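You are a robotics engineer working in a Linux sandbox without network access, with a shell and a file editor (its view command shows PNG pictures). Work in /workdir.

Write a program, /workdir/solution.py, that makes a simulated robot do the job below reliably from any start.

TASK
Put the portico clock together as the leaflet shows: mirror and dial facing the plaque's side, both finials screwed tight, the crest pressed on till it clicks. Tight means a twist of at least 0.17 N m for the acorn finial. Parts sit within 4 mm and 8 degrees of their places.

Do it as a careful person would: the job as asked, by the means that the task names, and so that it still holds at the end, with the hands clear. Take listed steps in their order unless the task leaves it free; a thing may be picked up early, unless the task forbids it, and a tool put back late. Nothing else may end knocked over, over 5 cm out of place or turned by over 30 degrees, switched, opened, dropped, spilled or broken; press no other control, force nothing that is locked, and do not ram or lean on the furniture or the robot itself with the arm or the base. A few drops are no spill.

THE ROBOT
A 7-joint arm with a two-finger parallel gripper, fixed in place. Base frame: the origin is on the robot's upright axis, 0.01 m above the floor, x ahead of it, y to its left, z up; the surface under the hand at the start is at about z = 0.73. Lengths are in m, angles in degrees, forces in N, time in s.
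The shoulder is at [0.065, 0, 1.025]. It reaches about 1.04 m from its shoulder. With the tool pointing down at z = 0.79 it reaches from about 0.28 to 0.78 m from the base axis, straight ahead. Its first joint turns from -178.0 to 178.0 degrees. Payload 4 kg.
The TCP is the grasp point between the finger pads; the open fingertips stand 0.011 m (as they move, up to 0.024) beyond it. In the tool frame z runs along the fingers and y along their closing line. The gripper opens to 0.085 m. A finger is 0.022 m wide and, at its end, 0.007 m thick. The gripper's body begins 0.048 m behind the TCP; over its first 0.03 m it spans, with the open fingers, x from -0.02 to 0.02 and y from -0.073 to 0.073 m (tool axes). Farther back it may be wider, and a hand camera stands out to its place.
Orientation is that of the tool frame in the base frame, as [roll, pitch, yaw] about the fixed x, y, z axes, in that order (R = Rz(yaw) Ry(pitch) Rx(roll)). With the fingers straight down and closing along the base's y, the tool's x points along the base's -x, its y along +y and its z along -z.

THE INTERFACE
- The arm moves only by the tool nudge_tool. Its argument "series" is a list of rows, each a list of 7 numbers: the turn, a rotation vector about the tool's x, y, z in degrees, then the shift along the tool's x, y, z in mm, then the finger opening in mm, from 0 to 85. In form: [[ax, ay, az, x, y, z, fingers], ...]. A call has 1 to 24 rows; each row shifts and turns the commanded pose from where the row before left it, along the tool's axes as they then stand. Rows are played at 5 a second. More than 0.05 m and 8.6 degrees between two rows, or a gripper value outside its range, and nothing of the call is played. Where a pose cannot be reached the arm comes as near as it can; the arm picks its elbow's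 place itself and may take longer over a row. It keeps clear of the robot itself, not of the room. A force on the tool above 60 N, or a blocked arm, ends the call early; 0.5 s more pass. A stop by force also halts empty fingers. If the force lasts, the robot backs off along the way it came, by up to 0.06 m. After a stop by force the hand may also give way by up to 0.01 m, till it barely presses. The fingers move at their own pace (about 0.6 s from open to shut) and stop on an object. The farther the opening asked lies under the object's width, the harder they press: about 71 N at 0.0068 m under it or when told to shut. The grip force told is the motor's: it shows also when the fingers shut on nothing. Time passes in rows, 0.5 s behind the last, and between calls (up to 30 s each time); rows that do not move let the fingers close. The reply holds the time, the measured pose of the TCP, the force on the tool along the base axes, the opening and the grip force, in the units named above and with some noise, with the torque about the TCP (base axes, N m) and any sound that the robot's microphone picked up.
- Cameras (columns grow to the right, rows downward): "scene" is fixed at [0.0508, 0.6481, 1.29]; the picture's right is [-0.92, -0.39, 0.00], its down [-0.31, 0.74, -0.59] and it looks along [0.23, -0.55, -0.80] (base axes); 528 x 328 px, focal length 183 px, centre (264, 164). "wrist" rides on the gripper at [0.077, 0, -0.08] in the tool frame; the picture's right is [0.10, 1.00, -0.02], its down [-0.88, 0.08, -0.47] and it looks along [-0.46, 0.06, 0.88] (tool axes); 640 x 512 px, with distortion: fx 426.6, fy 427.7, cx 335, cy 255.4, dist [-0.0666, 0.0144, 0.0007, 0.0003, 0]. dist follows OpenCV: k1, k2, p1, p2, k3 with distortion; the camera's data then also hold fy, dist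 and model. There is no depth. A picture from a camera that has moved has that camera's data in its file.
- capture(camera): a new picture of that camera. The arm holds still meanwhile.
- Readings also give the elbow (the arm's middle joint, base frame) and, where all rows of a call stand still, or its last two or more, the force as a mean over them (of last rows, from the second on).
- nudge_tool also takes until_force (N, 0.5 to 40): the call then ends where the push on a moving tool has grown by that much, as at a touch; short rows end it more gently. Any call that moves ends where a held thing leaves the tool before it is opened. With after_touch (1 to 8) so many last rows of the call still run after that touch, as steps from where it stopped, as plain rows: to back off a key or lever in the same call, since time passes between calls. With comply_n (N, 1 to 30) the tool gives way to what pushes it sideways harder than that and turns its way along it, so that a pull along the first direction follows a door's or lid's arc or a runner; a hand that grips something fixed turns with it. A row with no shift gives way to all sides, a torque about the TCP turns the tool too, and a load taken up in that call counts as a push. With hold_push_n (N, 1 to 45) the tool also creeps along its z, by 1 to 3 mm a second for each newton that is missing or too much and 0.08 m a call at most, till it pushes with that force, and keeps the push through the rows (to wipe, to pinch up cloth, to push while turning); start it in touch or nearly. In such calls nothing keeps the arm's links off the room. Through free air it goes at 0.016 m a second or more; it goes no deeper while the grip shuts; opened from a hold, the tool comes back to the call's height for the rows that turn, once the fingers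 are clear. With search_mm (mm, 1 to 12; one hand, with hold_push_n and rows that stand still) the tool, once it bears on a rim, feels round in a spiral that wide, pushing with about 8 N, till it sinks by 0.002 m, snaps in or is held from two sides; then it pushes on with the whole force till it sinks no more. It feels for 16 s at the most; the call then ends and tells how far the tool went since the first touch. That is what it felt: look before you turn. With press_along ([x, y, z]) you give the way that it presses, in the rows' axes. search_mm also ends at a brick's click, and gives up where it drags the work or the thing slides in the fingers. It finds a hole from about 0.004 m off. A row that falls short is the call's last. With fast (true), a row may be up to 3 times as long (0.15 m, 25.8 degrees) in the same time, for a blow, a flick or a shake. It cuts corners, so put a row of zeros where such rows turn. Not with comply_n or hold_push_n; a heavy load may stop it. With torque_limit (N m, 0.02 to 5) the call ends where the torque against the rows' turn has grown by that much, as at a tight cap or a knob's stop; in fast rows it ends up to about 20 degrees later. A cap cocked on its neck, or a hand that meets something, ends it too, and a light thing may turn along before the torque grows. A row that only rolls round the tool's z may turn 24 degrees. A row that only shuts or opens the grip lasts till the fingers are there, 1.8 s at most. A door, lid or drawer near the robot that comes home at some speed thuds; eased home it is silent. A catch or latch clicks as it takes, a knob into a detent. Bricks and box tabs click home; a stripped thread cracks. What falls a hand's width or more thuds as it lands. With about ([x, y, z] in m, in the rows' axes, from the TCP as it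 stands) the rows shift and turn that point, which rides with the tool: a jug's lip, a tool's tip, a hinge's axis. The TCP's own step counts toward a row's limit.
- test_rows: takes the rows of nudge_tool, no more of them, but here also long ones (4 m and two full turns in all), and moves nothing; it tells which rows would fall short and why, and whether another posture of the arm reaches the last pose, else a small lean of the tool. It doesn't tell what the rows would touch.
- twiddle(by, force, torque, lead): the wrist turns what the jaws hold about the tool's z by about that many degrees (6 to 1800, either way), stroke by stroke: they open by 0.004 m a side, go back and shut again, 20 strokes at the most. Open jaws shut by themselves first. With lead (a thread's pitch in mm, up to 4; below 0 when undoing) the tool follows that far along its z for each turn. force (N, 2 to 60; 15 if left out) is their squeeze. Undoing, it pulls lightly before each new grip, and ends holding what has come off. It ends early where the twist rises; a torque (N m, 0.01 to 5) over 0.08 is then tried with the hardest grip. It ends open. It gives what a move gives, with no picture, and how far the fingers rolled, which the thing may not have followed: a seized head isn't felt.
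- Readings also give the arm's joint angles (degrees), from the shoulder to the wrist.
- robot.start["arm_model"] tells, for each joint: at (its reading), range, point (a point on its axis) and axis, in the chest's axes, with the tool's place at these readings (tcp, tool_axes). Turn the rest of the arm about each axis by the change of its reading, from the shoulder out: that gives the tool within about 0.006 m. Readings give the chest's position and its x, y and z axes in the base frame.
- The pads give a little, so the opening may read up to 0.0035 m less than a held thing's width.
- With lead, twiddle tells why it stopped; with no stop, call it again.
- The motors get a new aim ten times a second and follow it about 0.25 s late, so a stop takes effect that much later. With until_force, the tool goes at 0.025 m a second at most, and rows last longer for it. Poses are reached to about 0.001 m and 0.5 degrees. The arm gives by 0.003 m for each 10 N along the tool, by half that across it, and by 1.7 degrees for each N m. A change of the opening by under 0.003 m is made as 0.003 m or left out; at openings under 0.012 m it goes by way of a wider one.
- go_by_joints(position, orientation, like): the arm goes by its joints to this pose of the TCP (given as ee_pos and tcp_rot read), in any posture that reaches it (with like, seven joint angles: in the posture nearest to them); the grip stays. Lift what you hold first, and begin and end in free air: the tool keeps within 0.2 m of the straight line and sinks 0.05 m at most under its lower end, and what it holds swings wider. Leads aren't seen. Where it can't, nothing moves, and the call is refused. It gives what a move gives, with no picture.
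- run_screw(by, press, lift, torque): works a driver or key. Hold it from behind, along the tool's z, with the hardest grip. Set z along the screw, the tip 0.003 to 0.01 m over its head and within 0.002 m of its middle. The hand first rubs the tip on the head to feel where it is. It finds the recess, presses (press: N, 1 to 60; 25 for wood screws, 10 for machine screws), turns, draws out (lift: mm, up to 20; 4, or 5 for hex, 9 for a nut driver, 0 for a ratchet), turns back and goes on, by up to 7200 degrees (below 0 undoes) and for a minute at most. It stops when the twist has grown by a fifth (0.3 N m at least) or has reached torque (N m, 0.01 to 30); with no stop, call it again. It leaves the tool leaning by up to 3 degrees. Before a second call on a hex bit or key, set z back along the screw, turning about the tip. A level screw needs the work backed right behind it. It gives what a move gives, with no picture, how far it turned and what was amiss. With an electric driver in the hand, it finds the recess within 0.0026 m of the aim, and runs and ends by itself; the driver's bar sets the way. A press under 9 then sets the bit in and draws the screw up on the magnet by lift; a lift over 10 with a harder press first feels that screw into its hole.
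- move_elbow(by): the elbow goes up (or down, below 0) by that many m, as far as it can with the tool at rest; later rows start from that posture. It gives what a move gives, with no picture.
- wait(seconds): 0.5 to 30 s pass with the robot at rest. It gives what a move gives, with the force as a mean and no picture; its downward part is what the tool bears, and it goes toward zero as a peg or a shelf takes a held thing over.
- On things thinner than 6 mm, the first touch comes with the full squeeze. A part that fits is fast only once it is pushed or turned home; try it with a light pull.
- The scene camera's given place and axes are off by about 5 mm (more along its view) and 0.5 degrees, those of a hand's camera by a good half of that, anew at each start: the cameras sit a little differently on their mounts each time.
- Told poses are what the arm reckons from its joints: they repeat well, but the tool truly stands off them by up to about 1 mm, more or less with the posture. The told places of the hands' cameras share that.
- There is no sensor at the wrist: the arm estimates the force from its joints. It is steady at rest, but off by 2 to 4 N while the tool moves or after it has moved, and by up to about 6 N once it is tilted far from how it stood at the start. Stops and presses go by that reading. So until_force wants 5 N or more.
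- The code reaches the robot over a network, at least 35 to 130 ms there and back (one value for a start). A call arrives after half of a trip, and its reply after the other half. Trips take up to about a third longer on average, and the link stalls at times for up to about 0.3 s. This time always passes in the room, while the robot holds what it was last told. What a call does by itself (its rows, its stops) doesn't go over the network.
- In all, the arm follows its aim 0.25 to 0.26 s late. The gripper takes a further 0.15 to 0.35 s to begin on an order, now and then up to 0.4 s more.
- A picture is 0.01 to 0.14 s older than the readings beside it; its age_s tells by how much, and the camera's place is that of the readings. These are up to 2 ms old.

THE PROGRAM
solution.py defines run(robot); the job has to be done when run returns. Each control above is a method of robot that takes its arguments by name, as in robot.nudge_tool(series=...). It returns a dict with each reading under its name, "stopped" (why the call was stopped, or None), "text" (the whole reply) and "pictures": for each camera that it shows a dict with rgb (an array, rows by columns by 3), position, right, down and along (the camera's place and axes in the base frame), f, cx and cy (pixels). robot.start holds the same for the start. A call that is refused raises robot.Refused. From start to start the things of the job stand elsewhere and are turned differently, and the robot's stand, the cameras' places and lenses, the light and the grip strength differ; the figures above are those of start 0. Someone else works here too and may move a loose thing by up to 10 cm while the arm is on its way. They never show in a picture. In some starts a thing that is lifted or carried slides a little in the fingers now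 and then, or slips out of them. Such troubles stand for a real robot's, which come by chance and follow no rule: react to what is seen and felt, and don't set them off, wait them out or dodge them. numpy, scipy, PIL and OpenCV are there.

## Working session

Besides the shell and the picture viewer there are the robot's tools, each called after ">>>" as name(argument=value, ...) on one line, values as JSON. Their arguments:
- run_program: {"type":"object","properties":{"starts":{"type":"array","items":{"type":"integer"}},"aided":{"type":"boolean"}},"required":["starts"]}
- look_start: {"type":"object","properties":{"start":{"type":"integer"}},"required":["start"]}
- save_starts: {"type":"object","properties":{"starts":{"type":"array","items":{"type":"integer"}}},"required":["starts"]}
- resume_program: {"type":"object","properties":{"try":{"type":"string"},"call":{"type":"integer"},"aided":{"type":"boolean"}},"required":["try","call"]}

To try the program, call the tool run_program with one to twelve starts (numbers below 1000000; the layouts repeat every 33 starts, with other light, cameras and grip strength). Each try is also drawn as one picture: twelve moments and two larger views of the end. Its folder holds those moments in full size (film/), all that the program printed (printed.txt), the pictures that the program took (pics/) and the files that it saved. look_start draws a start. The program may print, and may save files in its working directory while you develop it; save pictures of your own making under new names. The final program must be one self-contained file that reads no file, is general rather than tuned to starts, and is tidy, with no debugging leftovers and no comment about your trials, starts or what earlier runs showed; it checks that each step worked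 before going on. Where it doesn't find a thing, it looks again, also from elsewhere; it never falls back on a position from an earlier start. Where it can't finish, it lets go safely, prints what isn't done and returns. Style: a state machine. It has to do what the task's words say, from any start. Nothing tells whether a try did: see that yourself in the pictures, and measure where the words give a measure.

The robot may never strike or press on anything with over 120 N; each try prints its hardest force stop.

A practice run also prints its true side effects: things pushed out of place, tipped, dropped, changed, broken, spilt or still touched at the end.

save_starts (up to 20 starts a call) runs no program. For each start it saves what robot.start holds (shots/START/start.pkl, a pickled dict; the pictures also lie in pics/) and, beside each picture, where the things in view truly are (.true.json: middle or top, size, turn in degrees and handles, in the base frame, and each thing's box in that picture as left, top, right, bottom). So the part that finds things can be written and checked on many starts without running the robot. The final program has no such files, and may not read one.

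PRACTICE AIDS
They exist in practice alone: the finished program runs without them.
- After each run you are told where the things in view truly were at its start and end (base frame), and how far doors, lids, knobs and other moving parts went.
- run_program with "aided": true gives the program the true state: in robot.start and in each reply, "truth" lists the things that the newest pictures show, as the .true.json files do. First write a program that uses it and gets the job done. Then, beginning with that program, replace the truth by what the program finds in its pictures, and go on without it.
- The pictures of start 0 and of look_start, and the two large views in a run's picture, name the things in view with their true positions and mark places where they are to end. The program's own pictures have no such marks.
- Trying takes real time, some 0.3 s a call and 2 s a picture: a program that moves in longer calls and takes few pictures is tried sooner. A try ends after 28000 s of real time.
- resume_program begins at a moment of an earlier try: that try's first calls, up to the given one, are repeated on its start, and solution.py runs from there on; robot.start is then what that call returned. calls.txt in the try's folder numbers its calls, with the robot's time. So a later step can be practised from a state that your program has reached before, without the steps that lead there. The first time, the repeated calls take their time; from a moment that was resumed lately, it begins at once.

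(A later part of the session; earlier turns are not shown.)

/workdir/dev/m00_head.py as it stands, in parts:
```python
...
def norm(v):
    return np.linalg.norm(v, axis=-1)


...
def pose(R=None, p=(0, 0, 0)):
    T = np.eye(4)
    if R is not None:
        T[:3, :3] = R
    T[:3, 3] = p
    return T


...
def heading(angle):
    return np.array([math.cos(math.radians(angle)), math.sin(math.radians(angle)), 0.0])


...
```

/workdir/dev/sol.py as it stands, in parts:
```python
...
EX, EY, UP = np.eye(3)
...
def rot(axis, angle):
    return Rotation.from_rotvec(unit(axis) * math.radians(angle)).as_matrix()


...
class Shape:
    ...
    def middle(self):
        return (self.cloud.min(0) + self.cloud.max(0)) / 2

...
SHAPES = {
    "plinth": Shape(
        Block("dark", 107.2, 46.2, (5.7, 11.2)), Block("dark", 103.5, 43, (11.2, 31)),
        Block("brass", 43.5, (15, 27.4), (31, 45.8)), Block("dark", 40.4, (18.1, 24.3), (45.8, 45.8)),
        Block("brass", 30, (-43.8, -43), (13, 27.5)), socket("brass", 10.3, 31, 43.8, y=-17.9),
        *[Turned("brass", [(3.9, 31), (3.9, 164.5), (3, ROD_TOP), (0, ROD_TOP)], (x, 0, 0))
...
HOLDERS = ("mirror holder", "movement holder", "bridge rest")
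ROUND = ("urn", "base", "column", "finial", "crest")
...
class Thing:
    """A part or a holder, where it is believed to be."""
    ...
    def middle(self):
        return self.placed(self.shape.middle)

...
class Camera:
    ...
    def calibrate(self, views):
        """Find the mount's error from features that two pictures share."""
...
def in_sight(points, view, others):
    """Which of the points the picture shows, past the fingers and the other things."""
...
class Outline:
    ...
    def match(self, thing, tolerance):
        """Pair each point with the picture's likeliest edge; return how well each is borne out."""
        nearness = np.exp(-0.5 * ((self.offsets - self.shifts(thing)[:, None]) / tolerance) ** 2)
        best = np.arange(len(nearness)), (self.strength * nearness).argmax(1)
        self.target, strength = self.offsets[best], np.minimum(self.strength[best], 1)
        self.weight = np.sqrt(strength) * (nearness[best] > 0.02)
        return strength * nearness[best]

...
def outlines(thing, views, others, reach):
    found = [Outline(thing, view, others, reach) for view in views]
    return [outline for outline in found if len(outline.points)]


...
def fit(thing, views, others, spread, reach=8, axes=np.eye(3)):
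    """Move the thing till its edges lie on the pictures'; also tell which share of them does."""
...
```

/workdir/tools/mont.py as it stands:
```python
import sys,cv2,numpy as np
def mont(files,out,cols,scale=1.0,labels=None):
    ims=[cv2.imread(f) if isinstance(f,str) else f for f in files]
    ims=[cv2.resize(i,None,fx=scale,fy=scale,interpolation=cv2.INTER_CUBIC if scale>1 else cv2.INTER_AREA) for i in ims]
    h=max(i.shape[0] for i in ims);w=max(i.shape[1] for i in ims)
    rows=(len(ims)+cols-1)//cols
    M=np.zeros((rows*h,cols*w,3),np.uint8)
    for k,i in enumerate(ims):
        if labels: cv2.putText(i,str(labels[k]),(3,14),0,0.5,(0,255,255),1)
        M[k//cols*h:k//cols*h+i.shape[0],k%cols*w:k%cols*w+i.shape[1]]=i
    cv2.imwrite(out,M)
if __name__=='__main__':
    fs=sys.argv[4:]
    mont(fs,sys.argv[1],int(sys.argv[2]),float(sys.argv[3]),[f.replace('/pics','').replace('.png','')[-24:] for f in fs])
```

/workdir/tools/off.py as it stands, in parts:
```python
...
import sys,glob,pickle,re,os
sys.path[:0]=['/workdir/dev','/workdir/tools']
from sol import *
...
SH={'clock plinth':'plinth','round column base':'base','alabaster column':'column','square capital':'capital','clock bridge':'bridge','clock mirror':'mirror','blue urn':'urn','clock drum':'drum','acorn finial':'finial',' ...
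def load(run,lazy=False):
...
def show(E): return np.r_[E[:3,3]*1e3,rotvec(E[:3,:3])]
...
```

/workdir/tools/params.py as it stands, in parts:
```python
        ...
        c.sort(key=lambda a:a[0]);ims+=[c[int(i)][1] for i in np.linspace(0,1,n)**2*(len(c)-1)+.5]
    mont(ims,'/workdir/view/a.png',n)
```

>>> run_program(starts=[66,67,68,70,71,73,74,83,91,94,98,89], aided=true)

```text
start 66: the program ran to its end; ended at 44 s after 38 calls; force stops 0; side effects: none; picture: runs/008_start66/film.png
truly, at the start (base frame, m): clock plinth middle [0.515, 0.468, 0.816], turned 76.0 degrees; round column base middle [0.641, 0.152, 0.739], turned -48.0 degrees; alabaster column middle [0.249, 0.506, 0.771], turned -134.0 degrees; square capital middle [0.182, 0.446, 0.739], turned -29.0 degrees; round column base middle [0.342, 0.433, 0.739], turned -30.0 degrees; alabaster column middle [0.418, 0.285, 0.771], turned 84.0 degrees; square capital middle [0.137, 0.561, 0.739], turned 41.0 degrees; clock bridge middle [0.269, 0.327, 0.756], turned -56.0 degrees; clock mirror middle [0.192, 0.602, 0.802], turned 150.0 degrees; blue urn middle [0.36, 0.622, 0.76], turned 169.0 degrees; clock drum middle [0.719, 0.161, 0.785], turned 123.0 degrees; acorn finial middle [0.22, 0.726, 0.741], turned 98.0 degrees; acorn finial middle [0.567, 0.241, 0.741], turned -93.0 degrees; pine cone crest middle [0.408, 0.357, 0.741], turned 44.0 degrees; bridge rest middle [0.291, 0.325, 0.738], turned -9.0 degrees; mirror holder middle [0.227, 0.596, 0.749], turned -31.0 degrees
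truly, at the end (base frame, m): clock plinth middle [0.515, 0.468, 0.816], turned 76.0 degrees; round column base middle [0.641, 0.152, 0.739], turned -48.0 degrees; alabaster column middle [0.249, 0.506, 0.771], turned -134.0 degrees; square capital middle [0.182, 0.446, 0.739], turned -29.0 degrees; round column base middle [0.342, 0.433, 0.739], turned -30.0 degrees; alabaster column middle [0.418, 0.285, 0.771], turned 84.0 degrees; square capital middle [0.137, 0.561, 0.739], turned 41.0 degrees; clock bridge middle [0.269, 0.327, 0.756], turned -56.0 degrees; clock mirror middle [0.192, 0.602, 0.802], turned 150.0 degrees; blue urn middle [0.36, 0.622, 0.76], turned 169.0 degrees; clock drum middle [0.719, 0.161, 0.785], turned 123.0 degrees; acorn finial middle [0.22, 0.726, 0.741], turned 98.0 degrees; acorn finial middle [0.567, 0.241, 0.741], turned -93.0 degrees; pine cone crest middle [0.408, 0.357, 0.741], turned 44.0 degrees; mirror holder middle [0.227, 0.596, 0.749], turned -31.0 degrees

start 67: the program ran to its end; ended at 43 s after 38 calls; force stops 0; side effects: none; picture: runs/008_start67/film.png
truly, at the start (base frame, m): clock plinth middle [0.56, 0.252, 0.812], turned -29.0 degrees; round column base middle [0.684, 0.009, 0.742], turned -5.0 degrees; alabaster column middle [0.377, 0.343, 0.772], turned -57.0 degrees; square capital middle [0.814, 0.168, 0.742], turned 63.0 degrees; round column base middle [0.323, 0.326, 0.742], turned 94.0 degrees; alabaster column middle [0.656, -0.093, 0.772], turned -78.0 degrees; square capital middle [0.326, 0.498, 0.742], turned -131.0 degrees; clock bridge middle [0.435, 0.188, 0.761], turned -64.0 degrees; clock mirror middle [0.472, 0.575, 0.8], turned 129.0 degrees;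 blue urn middle [0.675, 0.324, 0.761], turned 18.0 degrees; clock drum middle [0.872, 0.034, 0.785], turned 101.0 degrees; acorn finial middle [0.28, 0.454, 0.745], turned -2.0 degrees; acorn finial middle [0.626, -0.009, 0.745], turned -124.0 degrees; pine cone crest middle [0.634, 0.386, 0.745], turned 147.0 degrees; bridge rest middle [0.417, 0.217, 0.742], turned -50.0 degrees; mirror holder middle [0.495, 0.546, 0.752], turned -51.0 degrees
truly, at the end (base frame, m): clock plinth middle [0.56, 0.252, 0.812], turned -29.0 degrees; round column base middle [0.684, 0.009, 0.742], turned -5.0 degrees; alabaster column middle [0.377, 0.343, 0.772], turned -57.0 degrees; square capital middle [0.814, 0.168, 0.742], turned 63.0 degrees; round column base middle [0.323, 0.326, 0.742], turned 94.0 degrees; alabaster column middle [0.656, -0.093, 0.772], turned -78.0 degrees; square capital middle [0.326, 0.498, 0.742], turned -131.0 degrees; clock bridge middle [0.435, 0.188, 0.761], turned -64.0 degrees; clock mirror middle [0.472, 0.575, 0.8], turned 129.0 degrees; blue urn middle [0.675, 0.324, 0.761], turned 18.0 degrees; clock drum middle [0.872, 0.034, 0.785], turned 101.0 degrees; acorn finial middle [0.28, 0.454, 0.745], turned -2.0 degrees; acorn finial middle [0.626, -0.009, 0.745], turned -124.0 degrees; pine cone crest middle [0.634, 0.386, 0.745], turned 147.0 degrees

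start 68: the program ran to its end; ended at 39 s after 37 calls; force stops 0; side effects: none; picture: runs/008_start68/film.png
truly, at the start (base frame, m): clock plinth middle [0.628, 0.391, 0.823], turned -138.0 degrees; round column base middle [0.53, 0.708, 0.753], turned -88.0 degrees; alabaster column middle [0.278, 0.56, 0.783], turned -148.0 degrees; square capital middle [0.364, 0.553, 0.753], turned 113.0 degrees; round column base middle [0.803, 0.257, 0.753], turned -80.0 degrees; alabaster column middle [0.681, 0.011, 0.783], turned 124.0 degrees; square capital middle [0.608, 0.226, 0.753], turned -142.0 degrees; clock bridge middle [0.436, 0.332, 0.77], turned -60.0 degrees; clock mirror middle [0.399, 0.601, 0.811], turned 135.0 degrees; blue urn middle [0.322, 0.511, 0.772], turned 46.0 degrees; clock drum middle [0.559, 0.084, 0.796], turned -88.0 degrees; acorn finial middle [0.599, 0.51, 0.756], turned -105.0 degrees; acorn finial middle [0.661, 0.15, 0.756], turned 101.0 degrees; pine cone crest middle [0.502, 0.166, 0.755], turned 162.0 degrees; bridge rest middle [0.415, 0.3, 0.752], turned -83.0 degrees
truly, at the end (base frame, m): clock plinth middle [0.628, 0.391, 0.823], turned -138.0 degrees; round column base middle [0.53, 0.708, 0.753], turned -88.0 degrees; alabaster column middle [0.278, 0.56, 0.783], turned -148.0 degrees; square capital middle [0.364, 0.553, 0.753], turned 113.0 degrees; round column base middle [0.803, 0.257, 0.753], turned -80.0 degrees; alabaster column middle [0.681, 0.011, 0.783], turned 124.0 degrees; square capital middle [0.608, 0.226, 0.753], turned -142.0 degrees; clock bridge middle [0.436, 0.332, 0.77], turned -60.0 degrees; clock mirror middle [0.399, 0.601, 0.811], turned 135.0 degrees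; blue urn middle [0.322, 0.511, 0.772], turned 46.0 degrees; clock drum middle [0.559, 0.084, 0.796], turned -88.0 degrees; acorn finial middle [0.599, 0.51, 0.756], turned -105.0 degrees; acorn finial middle [0.661, 0.15, 0.756], turned 101.0 degrees; pine cone crest middle [0.502, 0.166, 0.755], turned 162.0 degrees

start 70: the program ran to its end; ended at 44 s after 37 calls; force stops 0; side effects: none; picture: runs/008_start70/film.png
truly, at the start (base frame, m): clock plinth middle [0.613, 0.271, 0.824], turned -59.0 degrees; round column base middle [0.355, 0.481, 0.745], turned 75.0 degrees; alabaster column middle [0.264, 0.581, 0.779], turned 73.0 degrees; square capital middle [0.573, -0.054, 0.745], turned 37.0 degrees; round column base middle [0.349, 0.404, 0.745], turned -159.0 degrees; alabaster column middle [0.761, 0.061, 0.779], turned -24.0 degrees; square capital middle [0.616, -0.136, 0.745], turned -178.0 degrees; clock bridge middle [0.434, 0.272, 0.759], turned 119.0 degrees; clock mirror middle [0.433, 0.529, 0.81], turned -43.0 degrees; blue urn middle [0.392, 0.45, 0.749], turned 151.0 degrees; clock drum middle [0.716, -0.098, 0.809], turned -149.0 degrees; acorn finial middle [0.574, 0.504, 0.748], turned 166.0 degrees; acorn finial middle [0.344, 0.261, 0.748], turned 70.0 degrees; pine cone crest middle [0.634, -0.062, 0.748], turned 161.0 degrees; bridge rest middle [0.435, 0.175, 0.744], turned -62.0 degrees; mirror holder middle [0.45, 0.494, 0.756], turned -42.0 degrees
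truly, at the end (base frame, m): clock plinth middle [0.613, 0.271, 0.824], turned -59.0 degrees; round column base middle [0.355, 0.481, 0.745], turned 75.0 degrees; alabaster column middle [0.264, 0.581, 0.779], turned 73.0 degrees; square capital middle [0.573, -0.054, 0.745], turned 37.0 degrees; round column base middle [0.349, 0.404, 0.745], turned -159.0 degrees; alabaster column middle [0.761, 0.061, 0.779], turned -24.0 degrees; square capital middle [0.616, -0.136, 0.745], turned -178.0 degrees; clock bridge middle [0.434, 0.272, 0.759], turned 119.0 degrees; clock mirror middle [0.433, 0.529, 0.81], turned -43.0 degrees; blue urn middle [0.392, 0.45, 0.749], turned 151.0 degrees; clock drum middle [0.716, -0.098, 0.809], turned -149.0 degrees; acorn finial middle [0.574, 0.504, 0.748], turned 166.0 degrees; acorn finial middle [0.344, 0.261, 0.748], turned 70.0 degrees; pine cone crest middle [0.634, -0.062, 0.748], turned 161.0 degrees; movement holder middle [0.701, -0.011, 0.753], turned -60.0 degrees; bridge rest middle [0.435, 0.175, 0.744], turned -62.0 degrees

start 71: the program ran to its end; ended at 45 s after 37 calls; force stops 0; side effects: none; picture: runs/008_start71/film.png
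truly, at the start (base frame, m): clock plinth middle [0.415, 0.511, 0.831], turned -131.0 degrees; round column base middle [0.269, 0.497, 0.757], turned 12.0 degrees; alabaster column middle [0.223, 0.538, 0.788], turned 49.0 degrees; square capital middle [0.147, 0.577, 0.757], turned 151.0 degrees; round column base middle [0.841, 0.381, 0.757], turned 160.0 degrees; alabaster column middle [0.596, 0.161, 0.788], turned -115.0 degrees; square capital middle [0.528, 0.323, 0.757], turned 110.0 degrees; clock bridge middle [0.377, 0.291, 0.776], turned 167.0 degrees; clock mirror middle [0.276, 0.705, 0.818], turned 93.0 degrees; blue urn middle [0.114, 0.618, 0.777], turned 25.0 degrees; clock drum middle [0.636, 0.073, 0.802], turned 67.0 degrees; acorn finial middle [0.564, 0.448, 0.759], turned 5.0 degrees; acorn finial middle [0.615, 0.481, 0.759], turned 171.0 degrees; pine cone crest middle [0.63, 0.177, 0.759], turned 19.0 degrees; bridge rest middle [0.394, 0.27, 0.756], turned -44.0 degrees; movement holder middle [0.701, 0.248, 0.764], turned -63.0 degrees
truly, at the end (base frame, m): clock plinth middle [0.415, 0.511, 0.831], turned -131.0 degrees; round column base middle [0.269, 0.497, 0.757], turned 12.0 degrees; alabaster column middle [0.223, 0.538, 0.788], turned 49.0 degrees; square capital middle [0.147, 0.577, 0.757], turned 151.0 degrees; round column base middle [0.841, 0.381, 0.757], turned 160.0 degrees; alabaster column middle [0.596, 0.161, 0.788], turned -115.0 degrees; square capital middle [0.528, 0.323, 0.757], turned 110.0 degrees; clock bridge middle [0.377, 0.291, 0.776], turned 167.0 degrees; clock mirror middle [0.276, 0.705, 0.818], turned 93.0 degrees; blue urn middle [0.114, 0.618, 0.777], turned 25.0 degrees; clock drum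 middle [0.636, 0.073, 0.802], turned 67.0 degrees; acorn finial middle [0.564, 0.448, 0.759], turned 5.0 degrees; acorn finial middle [0.615, 0.481, 0.759], turned 171.0 degrees; pine cone crest middle [0.63, 0.177, 0.759], turned 19.0 degrees

start 73: the program ran to its end; ended at 40 s after 37 calls; force stops 0; side effects: none; picture: runs/008_start73/film.png
truly, at the start (base frame, m): clock plinth middle [0.474, 0.42, 0.808], turned -35.0 degrees; round column base middle [0.814, 0.508, 0.738], turned -115.0 degrees; alabaster column middle [0.268, 0.479, 0.768], turned 144.0 degrees; square capital middle [0.033, 0.617, 0.738], turned 73.0 degrees; round column base middle [0.564, 0.249, 0.738], turned -153.0 degrees; alabaster column middle [0.703, 0.487, 0.768], turned -85.0 degrees; square capital middle [0.243, 0.411, 0.738], turned -6.0 degrees; clock bridge middle [0.378, 0.306, 0.753], turned 153.0 degrees; clock mirror middle [0.252, 0.648, 0.796], turned 172.0 degrees; blue urn middle [0.561, 0.53, 0.757], turned 148.0 degrees; clock drum middle [0.52, 0.231, 0.781], turned 140.0 degrees; acorn finial middle [0.132, 0.521, 0.74], turned -167.0 degrees; acorn finial middle [0.623, 0.42, 0.74], turned -114.0 degrees; pine cone crest middle [0.652, 0.033, 0.74], turned -74.0 degrees; bridge rest middle [0.379, 0.267, 0.737], turned -26.0 degrees; movement holder middle [0.691, 0.245, 0.744], turned -53.0 degrees
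truly, at the end (base frame, m): clock plinth middle [0.474, 0.42, 0.808], turned -35.0 degrees; round column base middle [0.814, 0.508, 0.738], turned -115.0 degrees; alabaster column middle [0.268, 0.479, 0.768], turned 144.0 degrees; square capital middle [0.033, 0.617, 0.738], turned 73.0 degrees; round column base middle [0.564, 0.249, 0.738], turned -153.0 degrees; alabaster column middle [0.703, 0.487, 0.768], turned -85.0 degrees; square capital middle [0.243, 0.411, 0.738], turned -6.0 degrees; clock bridge middle [0.378, 0.306, 0.753], turned 153.0 degrees; clock mirror middle [0.252, 0.648, 0.796], turned 172.0 degrees; blue urn middle [0.561, 0.53, 0.757], turned 148.0 degrees; clock drum middle [0.52, 0.231, 0.781], turned 140.0 degrees; acorn finial middle [0.132, 0.521, 0.74], turned -167.0 degrees; acorn finial middle [0.623, 0.42, 0.74], turned -114.0 degrees; pine cone crest middle [0.652, 0.033, 0.74], turned -74.0 degrees

start 74: the program ran to its end; ended at 38 s after 37 calls; force stops 0; side effects: none; picture: runs/008_start74/film.png
truly, at the start (base frame, m): clock plinth middle [0.45, 0.513, 0.81], turned -111.0 degrees; round column base middle [0.241, 0.648, 0.739], turned 62.0 degrees; alabaster column middle [0.044, 0.596, 0.769], turned -22.0 degrees; square capital middle [0.594, 0.46, 0.739], turned -112.0 degrees; round column base middle [0.507, 0.271, 0.739], turned -20.0 degrees; alabaster column middle [0.573, 0.383, 0.769], turned -6.0 degrees; square capital middle [0.352, 0.518, 0.739], turned 129.0 degrees; clock bridge middle [0.33, 0.371, 0.758], turned 145.0 degrees; clock mirror middle [0.343, 0.777, 0.798], turned 147.0 degrees; blue urn middle [0.204, 0.538, 0.758], turned 152.0 degrees; clock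 drum middle [0.652, 0.177, 0.782], turned 109.0 degrees; acorn finial middle [0.213, 0.455, 0.742], turned -129.0 degrees; acorn finial middle [0.718, 0.232, 0.741], turned 0.0 degrees; pine cone crest middle [0.611, 0.128, 0.741], turned 7.0 degrees; bridge rest middle [0.347, 0.387, 0.739], turned -45.0 degrees
truly, at the end (base frame, m): clock plinth middle [0.45, 0.513, 0.81], turned -111.0 degrees; round column base middle [0.241, 0.648, 0.739], turned 62.0 degrees; alabaster column middle [0.044, 0.596, 0.769], turned -22.0 degrees; square capital middle [0.594, 0.46, 0.739], turned -112.0 degrees; round column base middle [0.507, 0.271, 0.739], turned -20.0 degrees; alabaster column middle [0.573, 0.383, 0.769], turned -6.0 degrees; square capital middle [0.352, 0.518, 0.739], turned 129.0 degrees; clock bridge middle [0.33, 0.371, 0.758], turned 145.0 degrees; clock mirror middle [0.343, 0.777, 0.798], turned 147.0 degrees; blue urn middle [0.204, 0.538, 0.758], turned 152.0 degrees; clock drum middle [0.652, 0.177, 0.782], turned 109.0 degrees; acorn finial middle [0.213, 0.455, 0.742], turned -129.0 degrees; acorn finial middle [0.718, 0.232, 0.741], turned 0.0 degrees; pine cone crest middle [0.611, 0.128, 0.741], turned 7.0 degrees

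start 83: the program ran to its end; ended at 44 s after 37 calls; force stops 0; side effects: none; picture: runs/008_start83/film.png
truly, at the start (base frame, m): clock plinth middle [0.562, 0.474, 0.823], turned 136.0 degrees; round column base middle [0.429, 0.366, 0.749], turned 164.0 degrees; alabaster column middle [0.396, 0.489, 0.781], turned -118.0 degrees; square capital middle [0.575, 0.183, 0.749], turned 121.0 degrees; round column base middle [0.222, 0.446, 0.749], turned 94.0 degrees; alabaster column middle [0.814, 0.118, 0.781], turned 114.0 degrees; square capital middle [0.742, 0.409, 0.749], turned -59.0 degrees; clock bridge middle [0.51, 0.274, 0.754], turned -135.0 degrees; clock mirror middle [0.285, 0.639, 0.81], turned 134.0 degrees; blue urn middle [0.204, 0.488, 0.753], turned -11.0 degrees; clock drum middle [0.663, 0.108, 0.794], turned -166.0 degrees; acorn finial middle [0.135, 0.665, 0.752], turned 113.0 degrees; acorn finial middle [0.538, 0.125, 0.752], turned -83.0 degrees; pine cone crest middle [0.627, 0.04, 0.751], turned -120.0 degrees; mirror holder middle [0.313, 0.61, 0.759], turned -46.0 degrees; bridge rest middle [0.355, 0.311, 0.748], turned -55.0 degrees
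truly, at the end (base frame, m): clock plinth middle [0.562, 0.474, 0.823], turned 136.0 degrees; round column base middle [0.429, 0.366, 0.749], turned 164.0 degrees; alabaster column middle [0.396, 0.489, 0.781], turned -118.0 degrees; square capital middle [0.575, 0.183, 0.749], turned 121.0 degrees; round column base middle [0.222, 0.446, 0.749], turned 94.0 degrees; alabaster column middle [0.814, 0.118, 0.781], turned 114.0 degrees; square capital middle [0.742, 0.409, 0.749], turned -59.0 degrees; clock bridge middle [0.51, 0.274, 0.754], turned -135.0 degrees; clock mirror middle [0.285, 0.639, 0.81], turned 134.0 degrees; blue urn middle [0.204, 0.488, 0.753], turned -11.0 degrees; clock drum middle [0.663, 0.108, 0.794], turned -166.0 degrees; acorn finial middle [0.135, 0.665, 0.752], turned 113.0 degrees; acorn finial middle [0.538, 0.125, 0.752], turned -83.0 degrees; pine cone crest middle [0.627, 0.04, 0.751], turned -120.0 degrees

start 91: the program ran to its end; ended at 38 s after 37 calls; force stops 0; side effects: none; picture: runs/008_start91/film.png
truly, at the start (base frame, m): clock plinth middle [0.51, 0.351, 0.815], turned 26.0 degrees; round column base middle [0.37, 0.399, 0.745], turned 40.0 degrees; alabaster column middle [0.247, 0.416, 0.775], turned 20.0 degrees; square capital middle [0.241, 0.64, 0.745], turned -67.0 degrees; round column base middle [0.525, -0.036, 0.745], turned -6.0 degrees; alabaster column middle [0.529, 0.112, 0.775], turned 99.0 degrees; square capital middle [0.792, 0.117, 0.745], turned 2.0 degrees; clock bridge middle [0.373, 0.198, 0.765], turned -32.0 degrees; clock mirror middle [0.38, 0.614, 0.803], turned 108.0 degrees; blue urn middle [0.42, 0.477, 0.764], turned 118.0 degrees; clock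 drum middle [0.717, 0.195, 0.754], turned 100.0 degrees; acorn finial middle [0.169, 0.36, 0.748], turned 153.0 degrees; acorn finial middle [0.543, 0.048, 0.748], turned -118.0 degrees; pine cone crest middle [0.431, 0.074, 0.747], turned 18.0 degrees; bridge rest middle [0.374, 0.219, 0.745], turned -51.0 degrees; movement holder middle [0.615, 0.132, 0.752], turned -75.0 degrees
truly, at the end (base frame, m): clock plinth middle [0.51, 0.351, 0.815], turned 26.0 degrees; round column base middle [0.37, 0.399, 0.745], turned 40.0 degrees; alabaster column middle [0.247, 0.416, 0.775], turned 20.0 degrees; square capital middle [0.241, 0.64, 0.745], turned -67.0 degrees; round column base middle [0.525, -0.036, 0.745], turned -6.0 degrees; alabaster column middle [0.529, 0.112, 0.775], turned 99.0 degrees; square capital middle [0.792, 0.117, 0.745], turned 2.0 degrees; clock bridge middle [0.373, 0.198, 0.765], turned -32.0 degrees; clock mirror middle [0.38, 0.614, 0.803], turned 108.0 degrees; blue urn middle [0.42, 0.477, 0.764], turned 118.0 degrees; clock drum middle [0.717, 0.195, 0.754], turned 100.0 degrees; acorn finial middle [0.169, 0.36, 0.748], turned 153.0 degrees; acorn finial middle [0.543, 0.048, 0.748], turned -118.0 degrees; pine cone crest middle [0.431, 0.074, 0.747], turned 18.0 degrees; movement holder middle [0.615, 0.132, 0.752], turned -75.0 degrees

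start 94: the program ran to its end; ended at 41 s after 37 calls; force stops 0; side effects: none; picture: runs/008_start94/film.png
truly, at the start (base frame, m): clock plinth middle [0.357, 0.445, 0.814], turned 138.0 degrees; alabaster column middle [0.059, 0.616, 0.774], turned 111.0 degrees; square capital middle [0.454, 0.31, 0.744], turned 36.0 degrees; round column base middle [0.561, 0.378, 0.744], turned 87.0 degrees; alabaster column middle [0.765, 0.229, 0.774], turned -177.0 degrees; clock bridge middle [0.199, 0.395, 0.764], turned -178.0 degrees; clock mirror middle [0.664, 0.478, 0.802], turned 143.0 degrees; clock drum middle [0.111, 0.704, 0.801], turned 145.0 degrees; acorn finial middle [0.515, 0.506, 0.746], turned 20.0 degrees; acorn finial middle [0.317, 0.294, 0.746], turned -36.0 degrees; bridge rest middle [0.225, 0.401, 0.744], turned -20.0 degrees
truly, at the end (base frame, m): clock plinth middle [0.357, 0.445, 0.814], turned 138.0 degrees; alabaster column middle [0.059, 0.616, 0.774], turned 111.0 degrees; square capital middle [0.454, 0.31, 0.744], turned 36.0 degrees; round column base middle [0.561, 0.378, 0.744], turned 87.0 degrees; alabaster column middle [0.765, 0.229, 0.774], turned -177.0 degrees; clock bridge middle [0.199, 0.395, 0.764], turned -178.0 degrees; clock mirror middle [0.664, 0.478, 0.802], turned 143.0 degrees; clock drum middle [0.111, 0.704, 0.801], turned 145.0 degrees; acorn finial middle [0.515, 0.506, 0.746], turned 20.0 degrees; acorn finial middle [0.317, 0.294, 0.746], turned -36.0 degrees

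start 98: the program ran to its end; ended at 41 s after 37 calls; force stops 0; side effects: none; picture: runs/008_start98/film.png
truly, at the start (base frame, m): clock plinth middle [0.529, 0.489, 0.815], turned -41.0 degrees; round column base middle [0.313, 0.434, 0.742], turned -143.0 degrees; alabaster column middle [0.515, 0.703, 0.773], turned -160.0 degrees; square capital middle [0.239, 0.584, 0.742], turned 37.0 degrees; round column base middle [0.771, 0.23, 0.742], turned -15.0 degrees; alabaster column middle [0.648, 0.182, 0.773], turned 49.0 degrees; square capital middle [0.675, 0.237, 0.742], turned -35.0 degrees; clock bridge middle [0.509, 0.374, 0.747], turned 139.0 degrees; clock mirror middle [0.316, 0.727, 0.802], turned 142.0 degrees; blue urn middle [0.227, 0.637, 0.762], turned -59.0 degrees; clock drum middle [0.757, 0.45, 0.786], turned 31.0 degrees; acorn finial middle [0.168, 0.7, 0.745], turned -28.0 degrees; acorn finial middle [0.608, 0.136, 0.745], turned 68.0 degrees; pine cone crest middle [0.635, 0.24, 0.744], turned 150.0 degrees; bridge rest middle [0.442, 0.321, 0.741], turned -65.0 degrees
truly, at the end (base frame, m): clock plinth middle [0.529, 0.489, 0.815], turned -41.0 degrees; round column base middle [0.313, 0.434, 0.742], turned -143.0 degrees; alabaster column middle [0.515, 0.703, 0.773], turned -160.0 degrees; square capital middle [0.239, 0.584, 0.742], turned 37.0 degrees; round column base middle [0.771, 0.23, 0.742], turned -15.0 degrees; alabaster column middle [0.648, 0.182, 0.773], turned 49.0 degrees; square capital middle [0.675, 0.237, 0.742], turned -35.0 degrees; clock bridge middle [0.509, 0.374, 0.747], turned 139.0 degrees; clock mirror middle [0.316, 0.727, 0.802], turned 142.0 degrees;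 blue urn middle [0.227, 0.637, 0.762], turned -59.0 degrees; clock drum middle [0.757, 0.45, 0.786], turned 31.0 degrees; acorn finial middle [0.168, 0.7, 0.745], turned -28.0 degrees; acorn finial middle [0.608, 0.136, 0.745], turned 68.0 degrees; pine cone crest middle [0.635, 0.24, 0.744], turned 150.0 degrees

start 89: the program ran to its end; ended at 53 s after 39 calls; force stops 0; side effects: none; picture: runs/008_start89/film.png
truly, at the start (base frame, m): clock plinth middle [0.472, 0.375, 0.81], turned -26.0 degrees; round column base middle [0.155, 0.5, 0.739], turned 74.0 degrees; alabaster column middle [0.496, 0.17, 0.769], turned 85.0 degrees; square capital middle [0.607, 0.019, 0.739], turned 148.0 degrees; round column base middle [0.254, 0.547, 0.739], turned -100.0 degrees; alabaster column middle [0.679, 0.268, 0.769], turned -96.0 degrees; square capital middle [0.598, 0.116, 0.739], turned 49.0 degrees; clock bridge middle [0.305, 0.37, 0.744], turned 140.0 degrees; clock mirror middle [0.481, 0.641, 0.797], turned 119.0 degrees; blue urn middle [0.313, 0.509, 0.759], turned 168.0 degrees; clock drum middle [0.842, 0.064, 0.782], turned 105.0 degrees; acorn finial middle [0.672, 0.464, 0.742], turned -20.0 degrees; acorn finial middle [0.71, -0.037, 0.742], turned 23.0 degrees; pine cone crest middle [0.68, 0.156, 0.742], turned -32.0 degrees; bridge rest middle [0.406, 0.229, 0.739], turned -38.0 degrees; movement holder middle [0.834, 0.151, 0.746], turned -40.0 degrees
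truly, at the end (base frame, m): clock plinth middle [0.472, 0.375, 0.81], turned -26.0 degrees; round column base middle [0.155, 0.5, 0.739], turned 74.0 degrees; alabaster column middle [0.496, 0.17, 0.769], turned 85.0 degrees; square capital middle [0.607, 0.019, 0.739], turned 148.0 degrees; round column base middle [0.254, 0.547, 0.739], turned -100.0 degrees; alabaster column middle [0.679, 0.268, 0.769], turned -96.0 degrees; square capital middle [0.598, 0.116, 0.739], turned 49.0 degrees; clock bridge middle [0.305, 0.37, 0.744], turned 140.0 degrees; clock mirror middle [0.481, 0.641, 0.797], turned 119.0 degrees; blue urn middle [0.313, 0.509, 0.759], turned 168.0 degrees; clock drum middle [0.842, 0.064, 0.782], turned 105.0 degrees; acorn finial middle [0.672, 0.464, 0.742], turned -20.0 degrees; acorn finial middle [0.71, -0.037, 0.742], turned 23.0 degrees; pine cone crest middle [0.68, 0.156, 0.742], turned -32.0 degrees
```

```bash
cd /workdir && cat > /tmp/a.py <<'E'
import sys;sys.path.insert(0,'/workdir/tools')
from off import *
ims=[]
for d in sorted(glob.glob('/workdir/runs/008_*')):
    cam,V=load(os.path.basename(d))
    v=max(V,key=lambda v:len(v.truth));im=v.rgb[...,::-1].copy();cv2.putText(im,d[-2:],(5,25),0,1,(255,255,255),2);ims.append(im)
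mont(ims,'/workdir/view/a.png',4,0.75)
E
python3 /tmp/a.py; cut -c1-200 runs/008_start66/log.txt | head -30
```

```text
  #1 nudge24  t5.4/3 p[0.1596,0.464,1.0888] F[-0.8,-1.8,-0.9] w85.2/0 q[94,20,23,76,-8,82,-60] 
  #2 nudge3  t6.6/4 p[0.1431,0.4722,1.0903] F[0.5,-0.2,0.7] w85.2/0 q[97,20,26,76,-9,81,-82] 
  #3 nudge1  t7.4/4 p[0.1431,0.4728,1.0898] F[0.39,-1.06,-0.04] w85.2/0 q[97,20,26,76,-9,81,-82] 
  #4 capture v0
  #5 nudge4  t9.1/6 p[0.2819,0.4253,1.0902] F[-0.9,0.1,-1.1] w85.2/0 q[84,21,34,76,-12,82,-79] 
  #6 nudge1  t9.9/6 p[0.2822,0.4252,1.0903] F[-0.91,-0.19,-1.21] w85.2/0 q[84,21,34,76,-12,82,-79] 
  #7 capture v1
  #8 nudge4  t11.5/7 p[0.4007,0.3385,1.0901] F[-0.1,1.0,-0.2] w85.2/0 q[70,21,39,76,-14,82,-77] 
  #9 nudge1  t12.3/8 p[0.4005,0.3386,1.0901] F[-0.32,0.58,-0.46] w85.2/0 q[70,21,39,76,-14,82,-77] 
  #10 capture v2
  #11 nudge4  t13.8/9 p[0.4869,0.2203,1.09] F[-1.0,0.7,-0.3] w85.2/0 q[56,22,46,76,-17,83,-75] 
  #12 nudge1  t14.6/10 p[0.4872,0.2196,1.0902] F[-1.92,-0.97,-1.23] w85.2/0 q[57,22,46,76,-17,83,-75] 
  #13 capture v3
  #14 nudge4  t16.2/11 p[0.5337,0.0804,1.0905] F[-0.7,0.5,-1.6] w85.2/0 q[42,24,52,76,-20,84,-73] 
  #15 nudge1  t17.0/12 p[0.5341,0.0808,1.0901] F[-1.23,-1.08,-0.18] w85.2/0 q[42,24,52,76,-20,84,-73] 
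  #16 capture v4
  #17 nudge4  t18.5/13 p[0.5358,-0.0665,1.0906] F[0.7,-0.1,-1.1] w85.2/0 q[26,25,55,76,-22,85,-71] 
  #18 nudge1  t19.3/13 p[0.5358,-0.066,1.0905] F[0.55,-0.36,-0.71] w85.2/0 q[26,25,55,76,-22,85,-71] 
  #19 capture v5
  #20 nudge24  t24.9/17 p[0.5909,0.0226,1.0795] F[-1.6,0.5,1.0] w85.2/0 q[19,30,28,62,-11,88,22] 
  #21 nudge18  t29.1/19 p[0.6347,0.0822,1.091] F[0.2,-1.3,-0.4] w85.2/0 q[12,35,10,50,-6,90,93] 
  #22 nudge1  t29.9/19 p[0.6347,0.0819,1.0906] F[0.17,-1.15,-0.46] w85.2/0 q[12,35,10,50,-6,90,93] 
  #23 capture v6
  #24 nudge8  t32.3/21 p[0.5799,0.2588,1.0906] F[0.3,-1.4,-1.7] w85.2/0 q[28,35,3,50,-2,91,91] 
  #25 nudge1  t33.1/22 p[0.5799,0.2586,1.0906] F[0.36,-1.15,-2.12] w85.2/0 q[28,35,3,50,-2,91,91] 
  #26 capture v7
  #27 nudge5  t34.8/23 p[0.4714,0.4091,1.0918] F[0.1,-1.8,-0.6] w85.2/0 q[45,35,0,50,0,90,90] 
  #28 nudge1  t35.6/24 p[0.471,0.4094,1.0911] F[-0.81,-0.06,0.62] w85.2/0 q[45,35,0,50,0,90,90] 
  #29 capture v8
  #30 nudge5  t37.4/25 p[0.3208,0.5181,1.0915] F[-0.8,-0.3,-1.6] w85.2/0 q[60,35,-6,50,4,90,88] 
```

View /workdir/view/a.png

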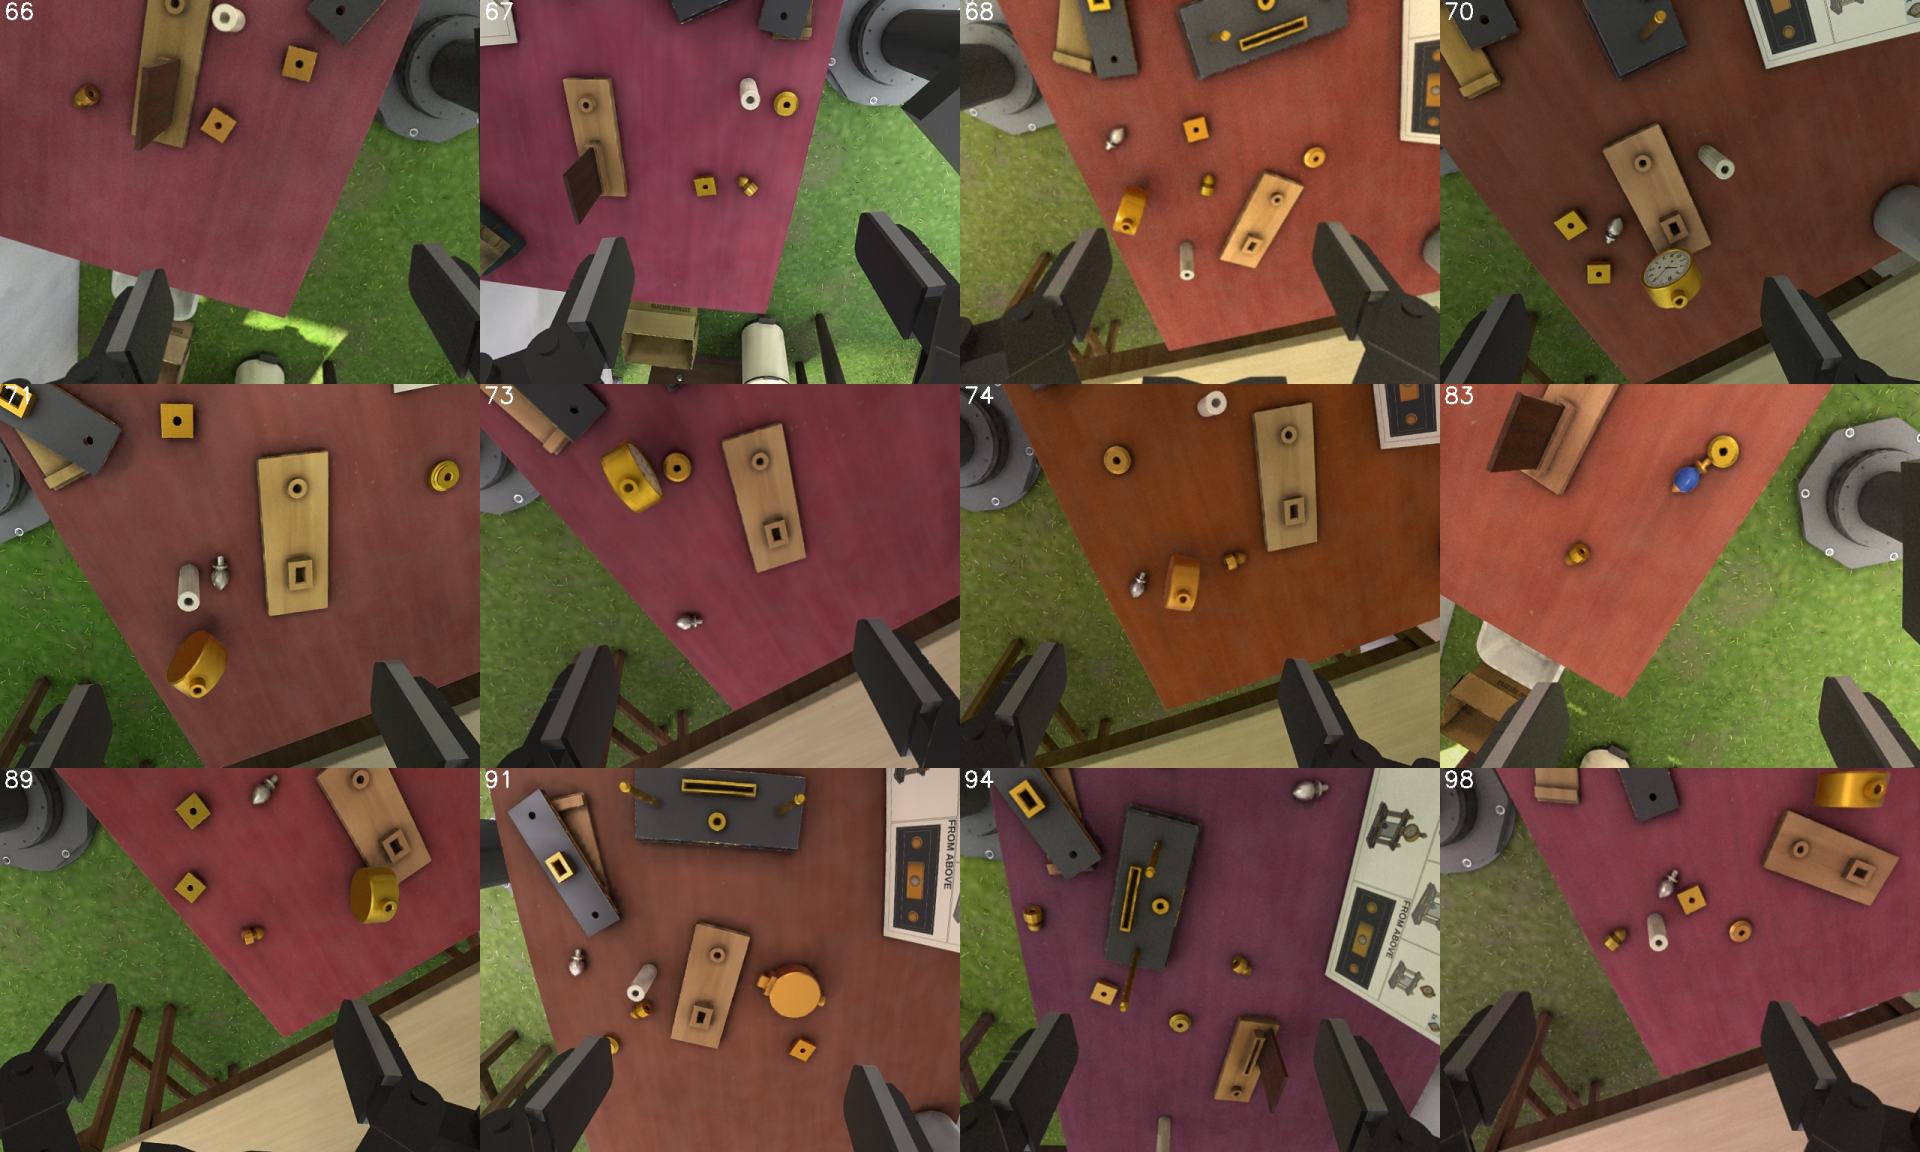

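```bash
cd /workdir/tools && cat > gt.py <<'E'
"""fit true poses to the survey of a run -> gt.pk"""
from off import *
import time
def truth_list(V):
    T={}
    for v in V:
        for t in v.truth: T[t['name']+str(np.round(t['centre'][:2],3))]=t
    return sorted(T.values(),key=lambda t:t['name']!='clock plinth')
def gt(run,n=12):
    cam,V=load(run);V=V[:n];f=f'/workdir/runs/{run}/gt.pk'
    if os.path.exists(f):
        cam.error,W=pickle.load(open(f,'rb'));return cam,V,[Thing(*w) for w in W]
    cam.calibrate(V);T=truth_list(V);pl=T[0];sc=(pl['size'][0]+pl['size'][2])/.382;opts=[]
    for t in T:
        k=SH.get(t['name'])
        if k not in SHAPES: continue
        s=t['size'][0]/.13 if k=='bridge rest' else t['size'][0]/.2 if k in HOLDERS else sc
        if t['tilt']<2: Rs=[rot(UP,t['yaw'])]
        elif k in ROUND: Rs=[rot(UP,a)@rot(EX,t['tilt']) for a in range(0,360,20)]
        else: Rs=[rot(UP,t['yaw'])@rot(heading(a),t['tilt']) for a in range(0,360,30)]
        opts.append([Thing(k,pose(R,t['centre']-R@SHAPES[k].middle*s-(UP*.0028*s if k=='plinth' else 0)*-1),s) for R in Rs])
    W=[o[0] for o in opts];out=[]
    for i,o in enumerate(opts):
        oth=[w for j,w in enumerate(W) if j!=i];vs=sorted([v for v in V if in_sight(o[0].middle[None],v,[]).all()],key=lambda v:norm(v.eye-o[0].middle))[:4]
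        if len(o)>1: o=sorted(o,key=lambda t:-np.concatenate([x.match(t,1.5) for x in outlines(t,vs,oth,4)]).mean())[:3]
        t,sup=max((fit(t,vs,oth,[.002]*3+[.05*(len(o)>1)]*2+[.05,0],6) for t in o),key=lambda r:r[1])
        out.append(f'{t.kind[:4]}{sup:.2f}:{norm(t.middle-o[0].middle)*1e3:.1f}');W[i]=t
    print(run,show(cam.error).round(1),' '.join(out))
    pickle.dump((cam.error,[(w.kind,w.pose,w.scale) for w in W]),open(f,'wb'));return cam,V,W
RUNS=[os.path.basename(d) for d in sorted(glob.glob('/workdir/runs/008_*'))]
if __name__=='__main__':
    for r in sys.argv[1:] or RUNS: gt(r)
E
export OMP_NUM_THREADS=1; time (ls ../runs | grep 008_ | xargs -n6 -P2 python3 gt.py)
```

```text
008_start74 [ 4.7 -3.  -0.4 -0.  -0.1 -0.2] plin0.71:6.0 base0.57:6.1 colu0.89:6.5 capi0.85:7.0 base0.55:5.7 colu0.87:6.1 capi0.79:6.7 brid0.76:5.3 mirr0.62:1.7 urn0.87:6.0 drum0.58:6.1 fini0.65:7.0 fini0.70:6.5 cres0.61:6.8 move0.83:7.6 brid0.80:6.1 mirr0.73:7.7
008_start83 [-0.6  2.6  1.6  0.5 -0.2  0.1] plin0.70:1.9 base0.54:2.4 colu0.85:1.6 capi0.81:2.3 base0.53:2.8 colu0.87:1.9 capi0.83:1.8 brid0.72:2.6 mirr0.74:1.9 urn0.77:1.8 drum0.60:1.6 fini0.58:2.2 fini0.65:1.8 cres0.54:1.9 mirr0.70:1.0 brid0.78:2.4 move0.74:1.6
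008_start89 [-2.  -2.9 -2.  -0.  -0.3  0.2] plin0.75:6.3 base0.58:5.7 colu0.86:5.5 capi0.82:6.2 base0.56:5.8 colu0.89:6.1 capi0.83:6.0 brid0.74:5.2 mirr0.86:6.0 urn0.79:6.5 drum0.67:6.4 fini0.63:6.4 fini0.68:5.7 cres0.57:6.0 move0.78:6.6 brid0.74:6.1 mirr0.75:7.2
008_start91 [ 0.3 -1.4  1.6  0.4 -0.1 -0.1] plin0.71:1.3 base0.54:1.6 colu0.86:0.5 capi0.83:0.9 base0.57:1.2 colu0.87:0.8 capi0.82:0.4 brid0.73:0.6 mirr0.70:0.2 urn0.83:0.9 drum0.71:0.5 fini0.66:1.2 fini0.68:1.4 cres0.56:0.9 move0.82:0.7 brid0.66:0.6 mirr0.73:0.7
008_start94 [ 2.  -2.9 -1.8 -0.2  0.3  0. ] plin0.67:1.3 colu0.89:1.0 capi0.85:1.3 base0.56:1.8 colu0.90:1.0 brid0.69:1.1 mirr0.77:0.8 drum0.55:0.8 fini0.66:1.3 mirr0.73:1.5 fini0.62:1.5 brid0.68:0.8 base0.56:1.2 cres0.55:1.4 move0.79:1.2 capi0.80:0.9 urn0.74:1.2
008_start98 [-2.7  1.8  1.8  0.1  0.   0. ] plin0.68:3.1 base0.53:2.0 colu0.88:3.4 capi0.75:3.0 base0.57:2.7 colu0.87:2.8 capi0.82:2.6 brid0.73:2.6 mirr0.76:2.8 urn0.73:2.7 drum0.64:3.1 fini0.62:4.1 fini0.62:3.3 cres0.61:1.9 brid0.81:3.0 move0.78:2.8 mirr0.66:4.0
008_start66 [ 0.3  0.8 -0.1  0.3  0.3 -0.1] plin0.67:2.8 base0.56:2.2 colu0.82:1.0 capi0.83:1.9 base0.55:2.0 colu0.83:0.7 capi0.80:2.2 brid0.65:1.2 mirr0.69:1.7 urn0.72:2.5 drum0.51:1.7 fini0.55:2.2 fini0.62:2.0 cres0.59:2.7 mirr0.72:2.7 brid0.74:2.2 move0.79:3.1
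008_start67 [-0.8  4.4  4.6  0.2  0.1  0.3] plin0.72:3.1 base0.61:3.4 colu0.88:3.1 capi0.84:3.2 base0.58:3.9 colu0.90:2.6 capi0.84:3.2 brid0.74:3.2 mirr0.81:3.0 urn0.76:3.4 drum0.77:3.0 fini0.67:2.5 fini0.63:1.9 mirr0.72:2.5 brid0.69:3.3 cres0.68:2.5 move0.77:2.6
008_start68 [-1.3 -0.  -1.3  0.3 -0.2  0.1] plin0.64:1.6 base0.49:1.8 colu0.86:1.7 capi0.74:1.7 base0.54:2.1 colu0.84:2.1 capi0.72:2.1 brid0.75:2.6 mirr0.71:2.4 urn0.75:0.9 drum0.64:2.9 fini0.62:4.0 fini0.50:3.8 cres0.56:3.7 move0.79:2.6 brid0.78:1.9 mirr0.73:3.1
008_start70 [ 0.7 -1.6  0.5 -0.  -0.2  0. ] plin0.69:0.6 base0.56:0.8 colu0.86:0.9 capi0.81:0.7 base0.54:1.2 colu0.88:0.7 capi0.89:1.5 brid0.82:0.6 mirr0.68:0.8 urn0.81:1.1 drum0.67:1.5 fini0.71:1.8 fini0.67:1.1 cres0.67:0.9 move0.82:0.9 brid0.81:0.7 mirr0.70:1.0
008_start71 [-0.1  0.3 -1.   0.2  0.  -0.3] plin0.69:7.1 base0.60:7.0 colu0.82:7.6 capi0.86:6.4 base0.41:3.0 colu0.81:7.6 capi0.85:6.9 brid0.71:7.4 mirr0.73:6.7 urn0.84:7.6 drum0.63:6.9 fini0.74:7.8 fini0.62:7.0 cres0.65:6.9 move0.74:6.4 brid0.80:7.4 mirr0.70:6.4
008_start73 [-4.4 -2.  -2.4 -0.   0.1 -0.2] plin0.71:6.2 base0.49:5.0 colu0.86:5.4 capi0.77:5.2 base0.53:5.3 colu0.89:5.6 capi0.78:5.2 brid0.78:5.0 mirr0.72:5.8 urn0.77:6.5 drum0.66:4.6 fini0.69:5.8 fini0.67:6.0 cres0.58:4.6 move0.73:5.3 brid0.82:4.7 mirr0.64:6.1
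real	0m19.302s
user	0m34.886s
sys	0m2.321s
```

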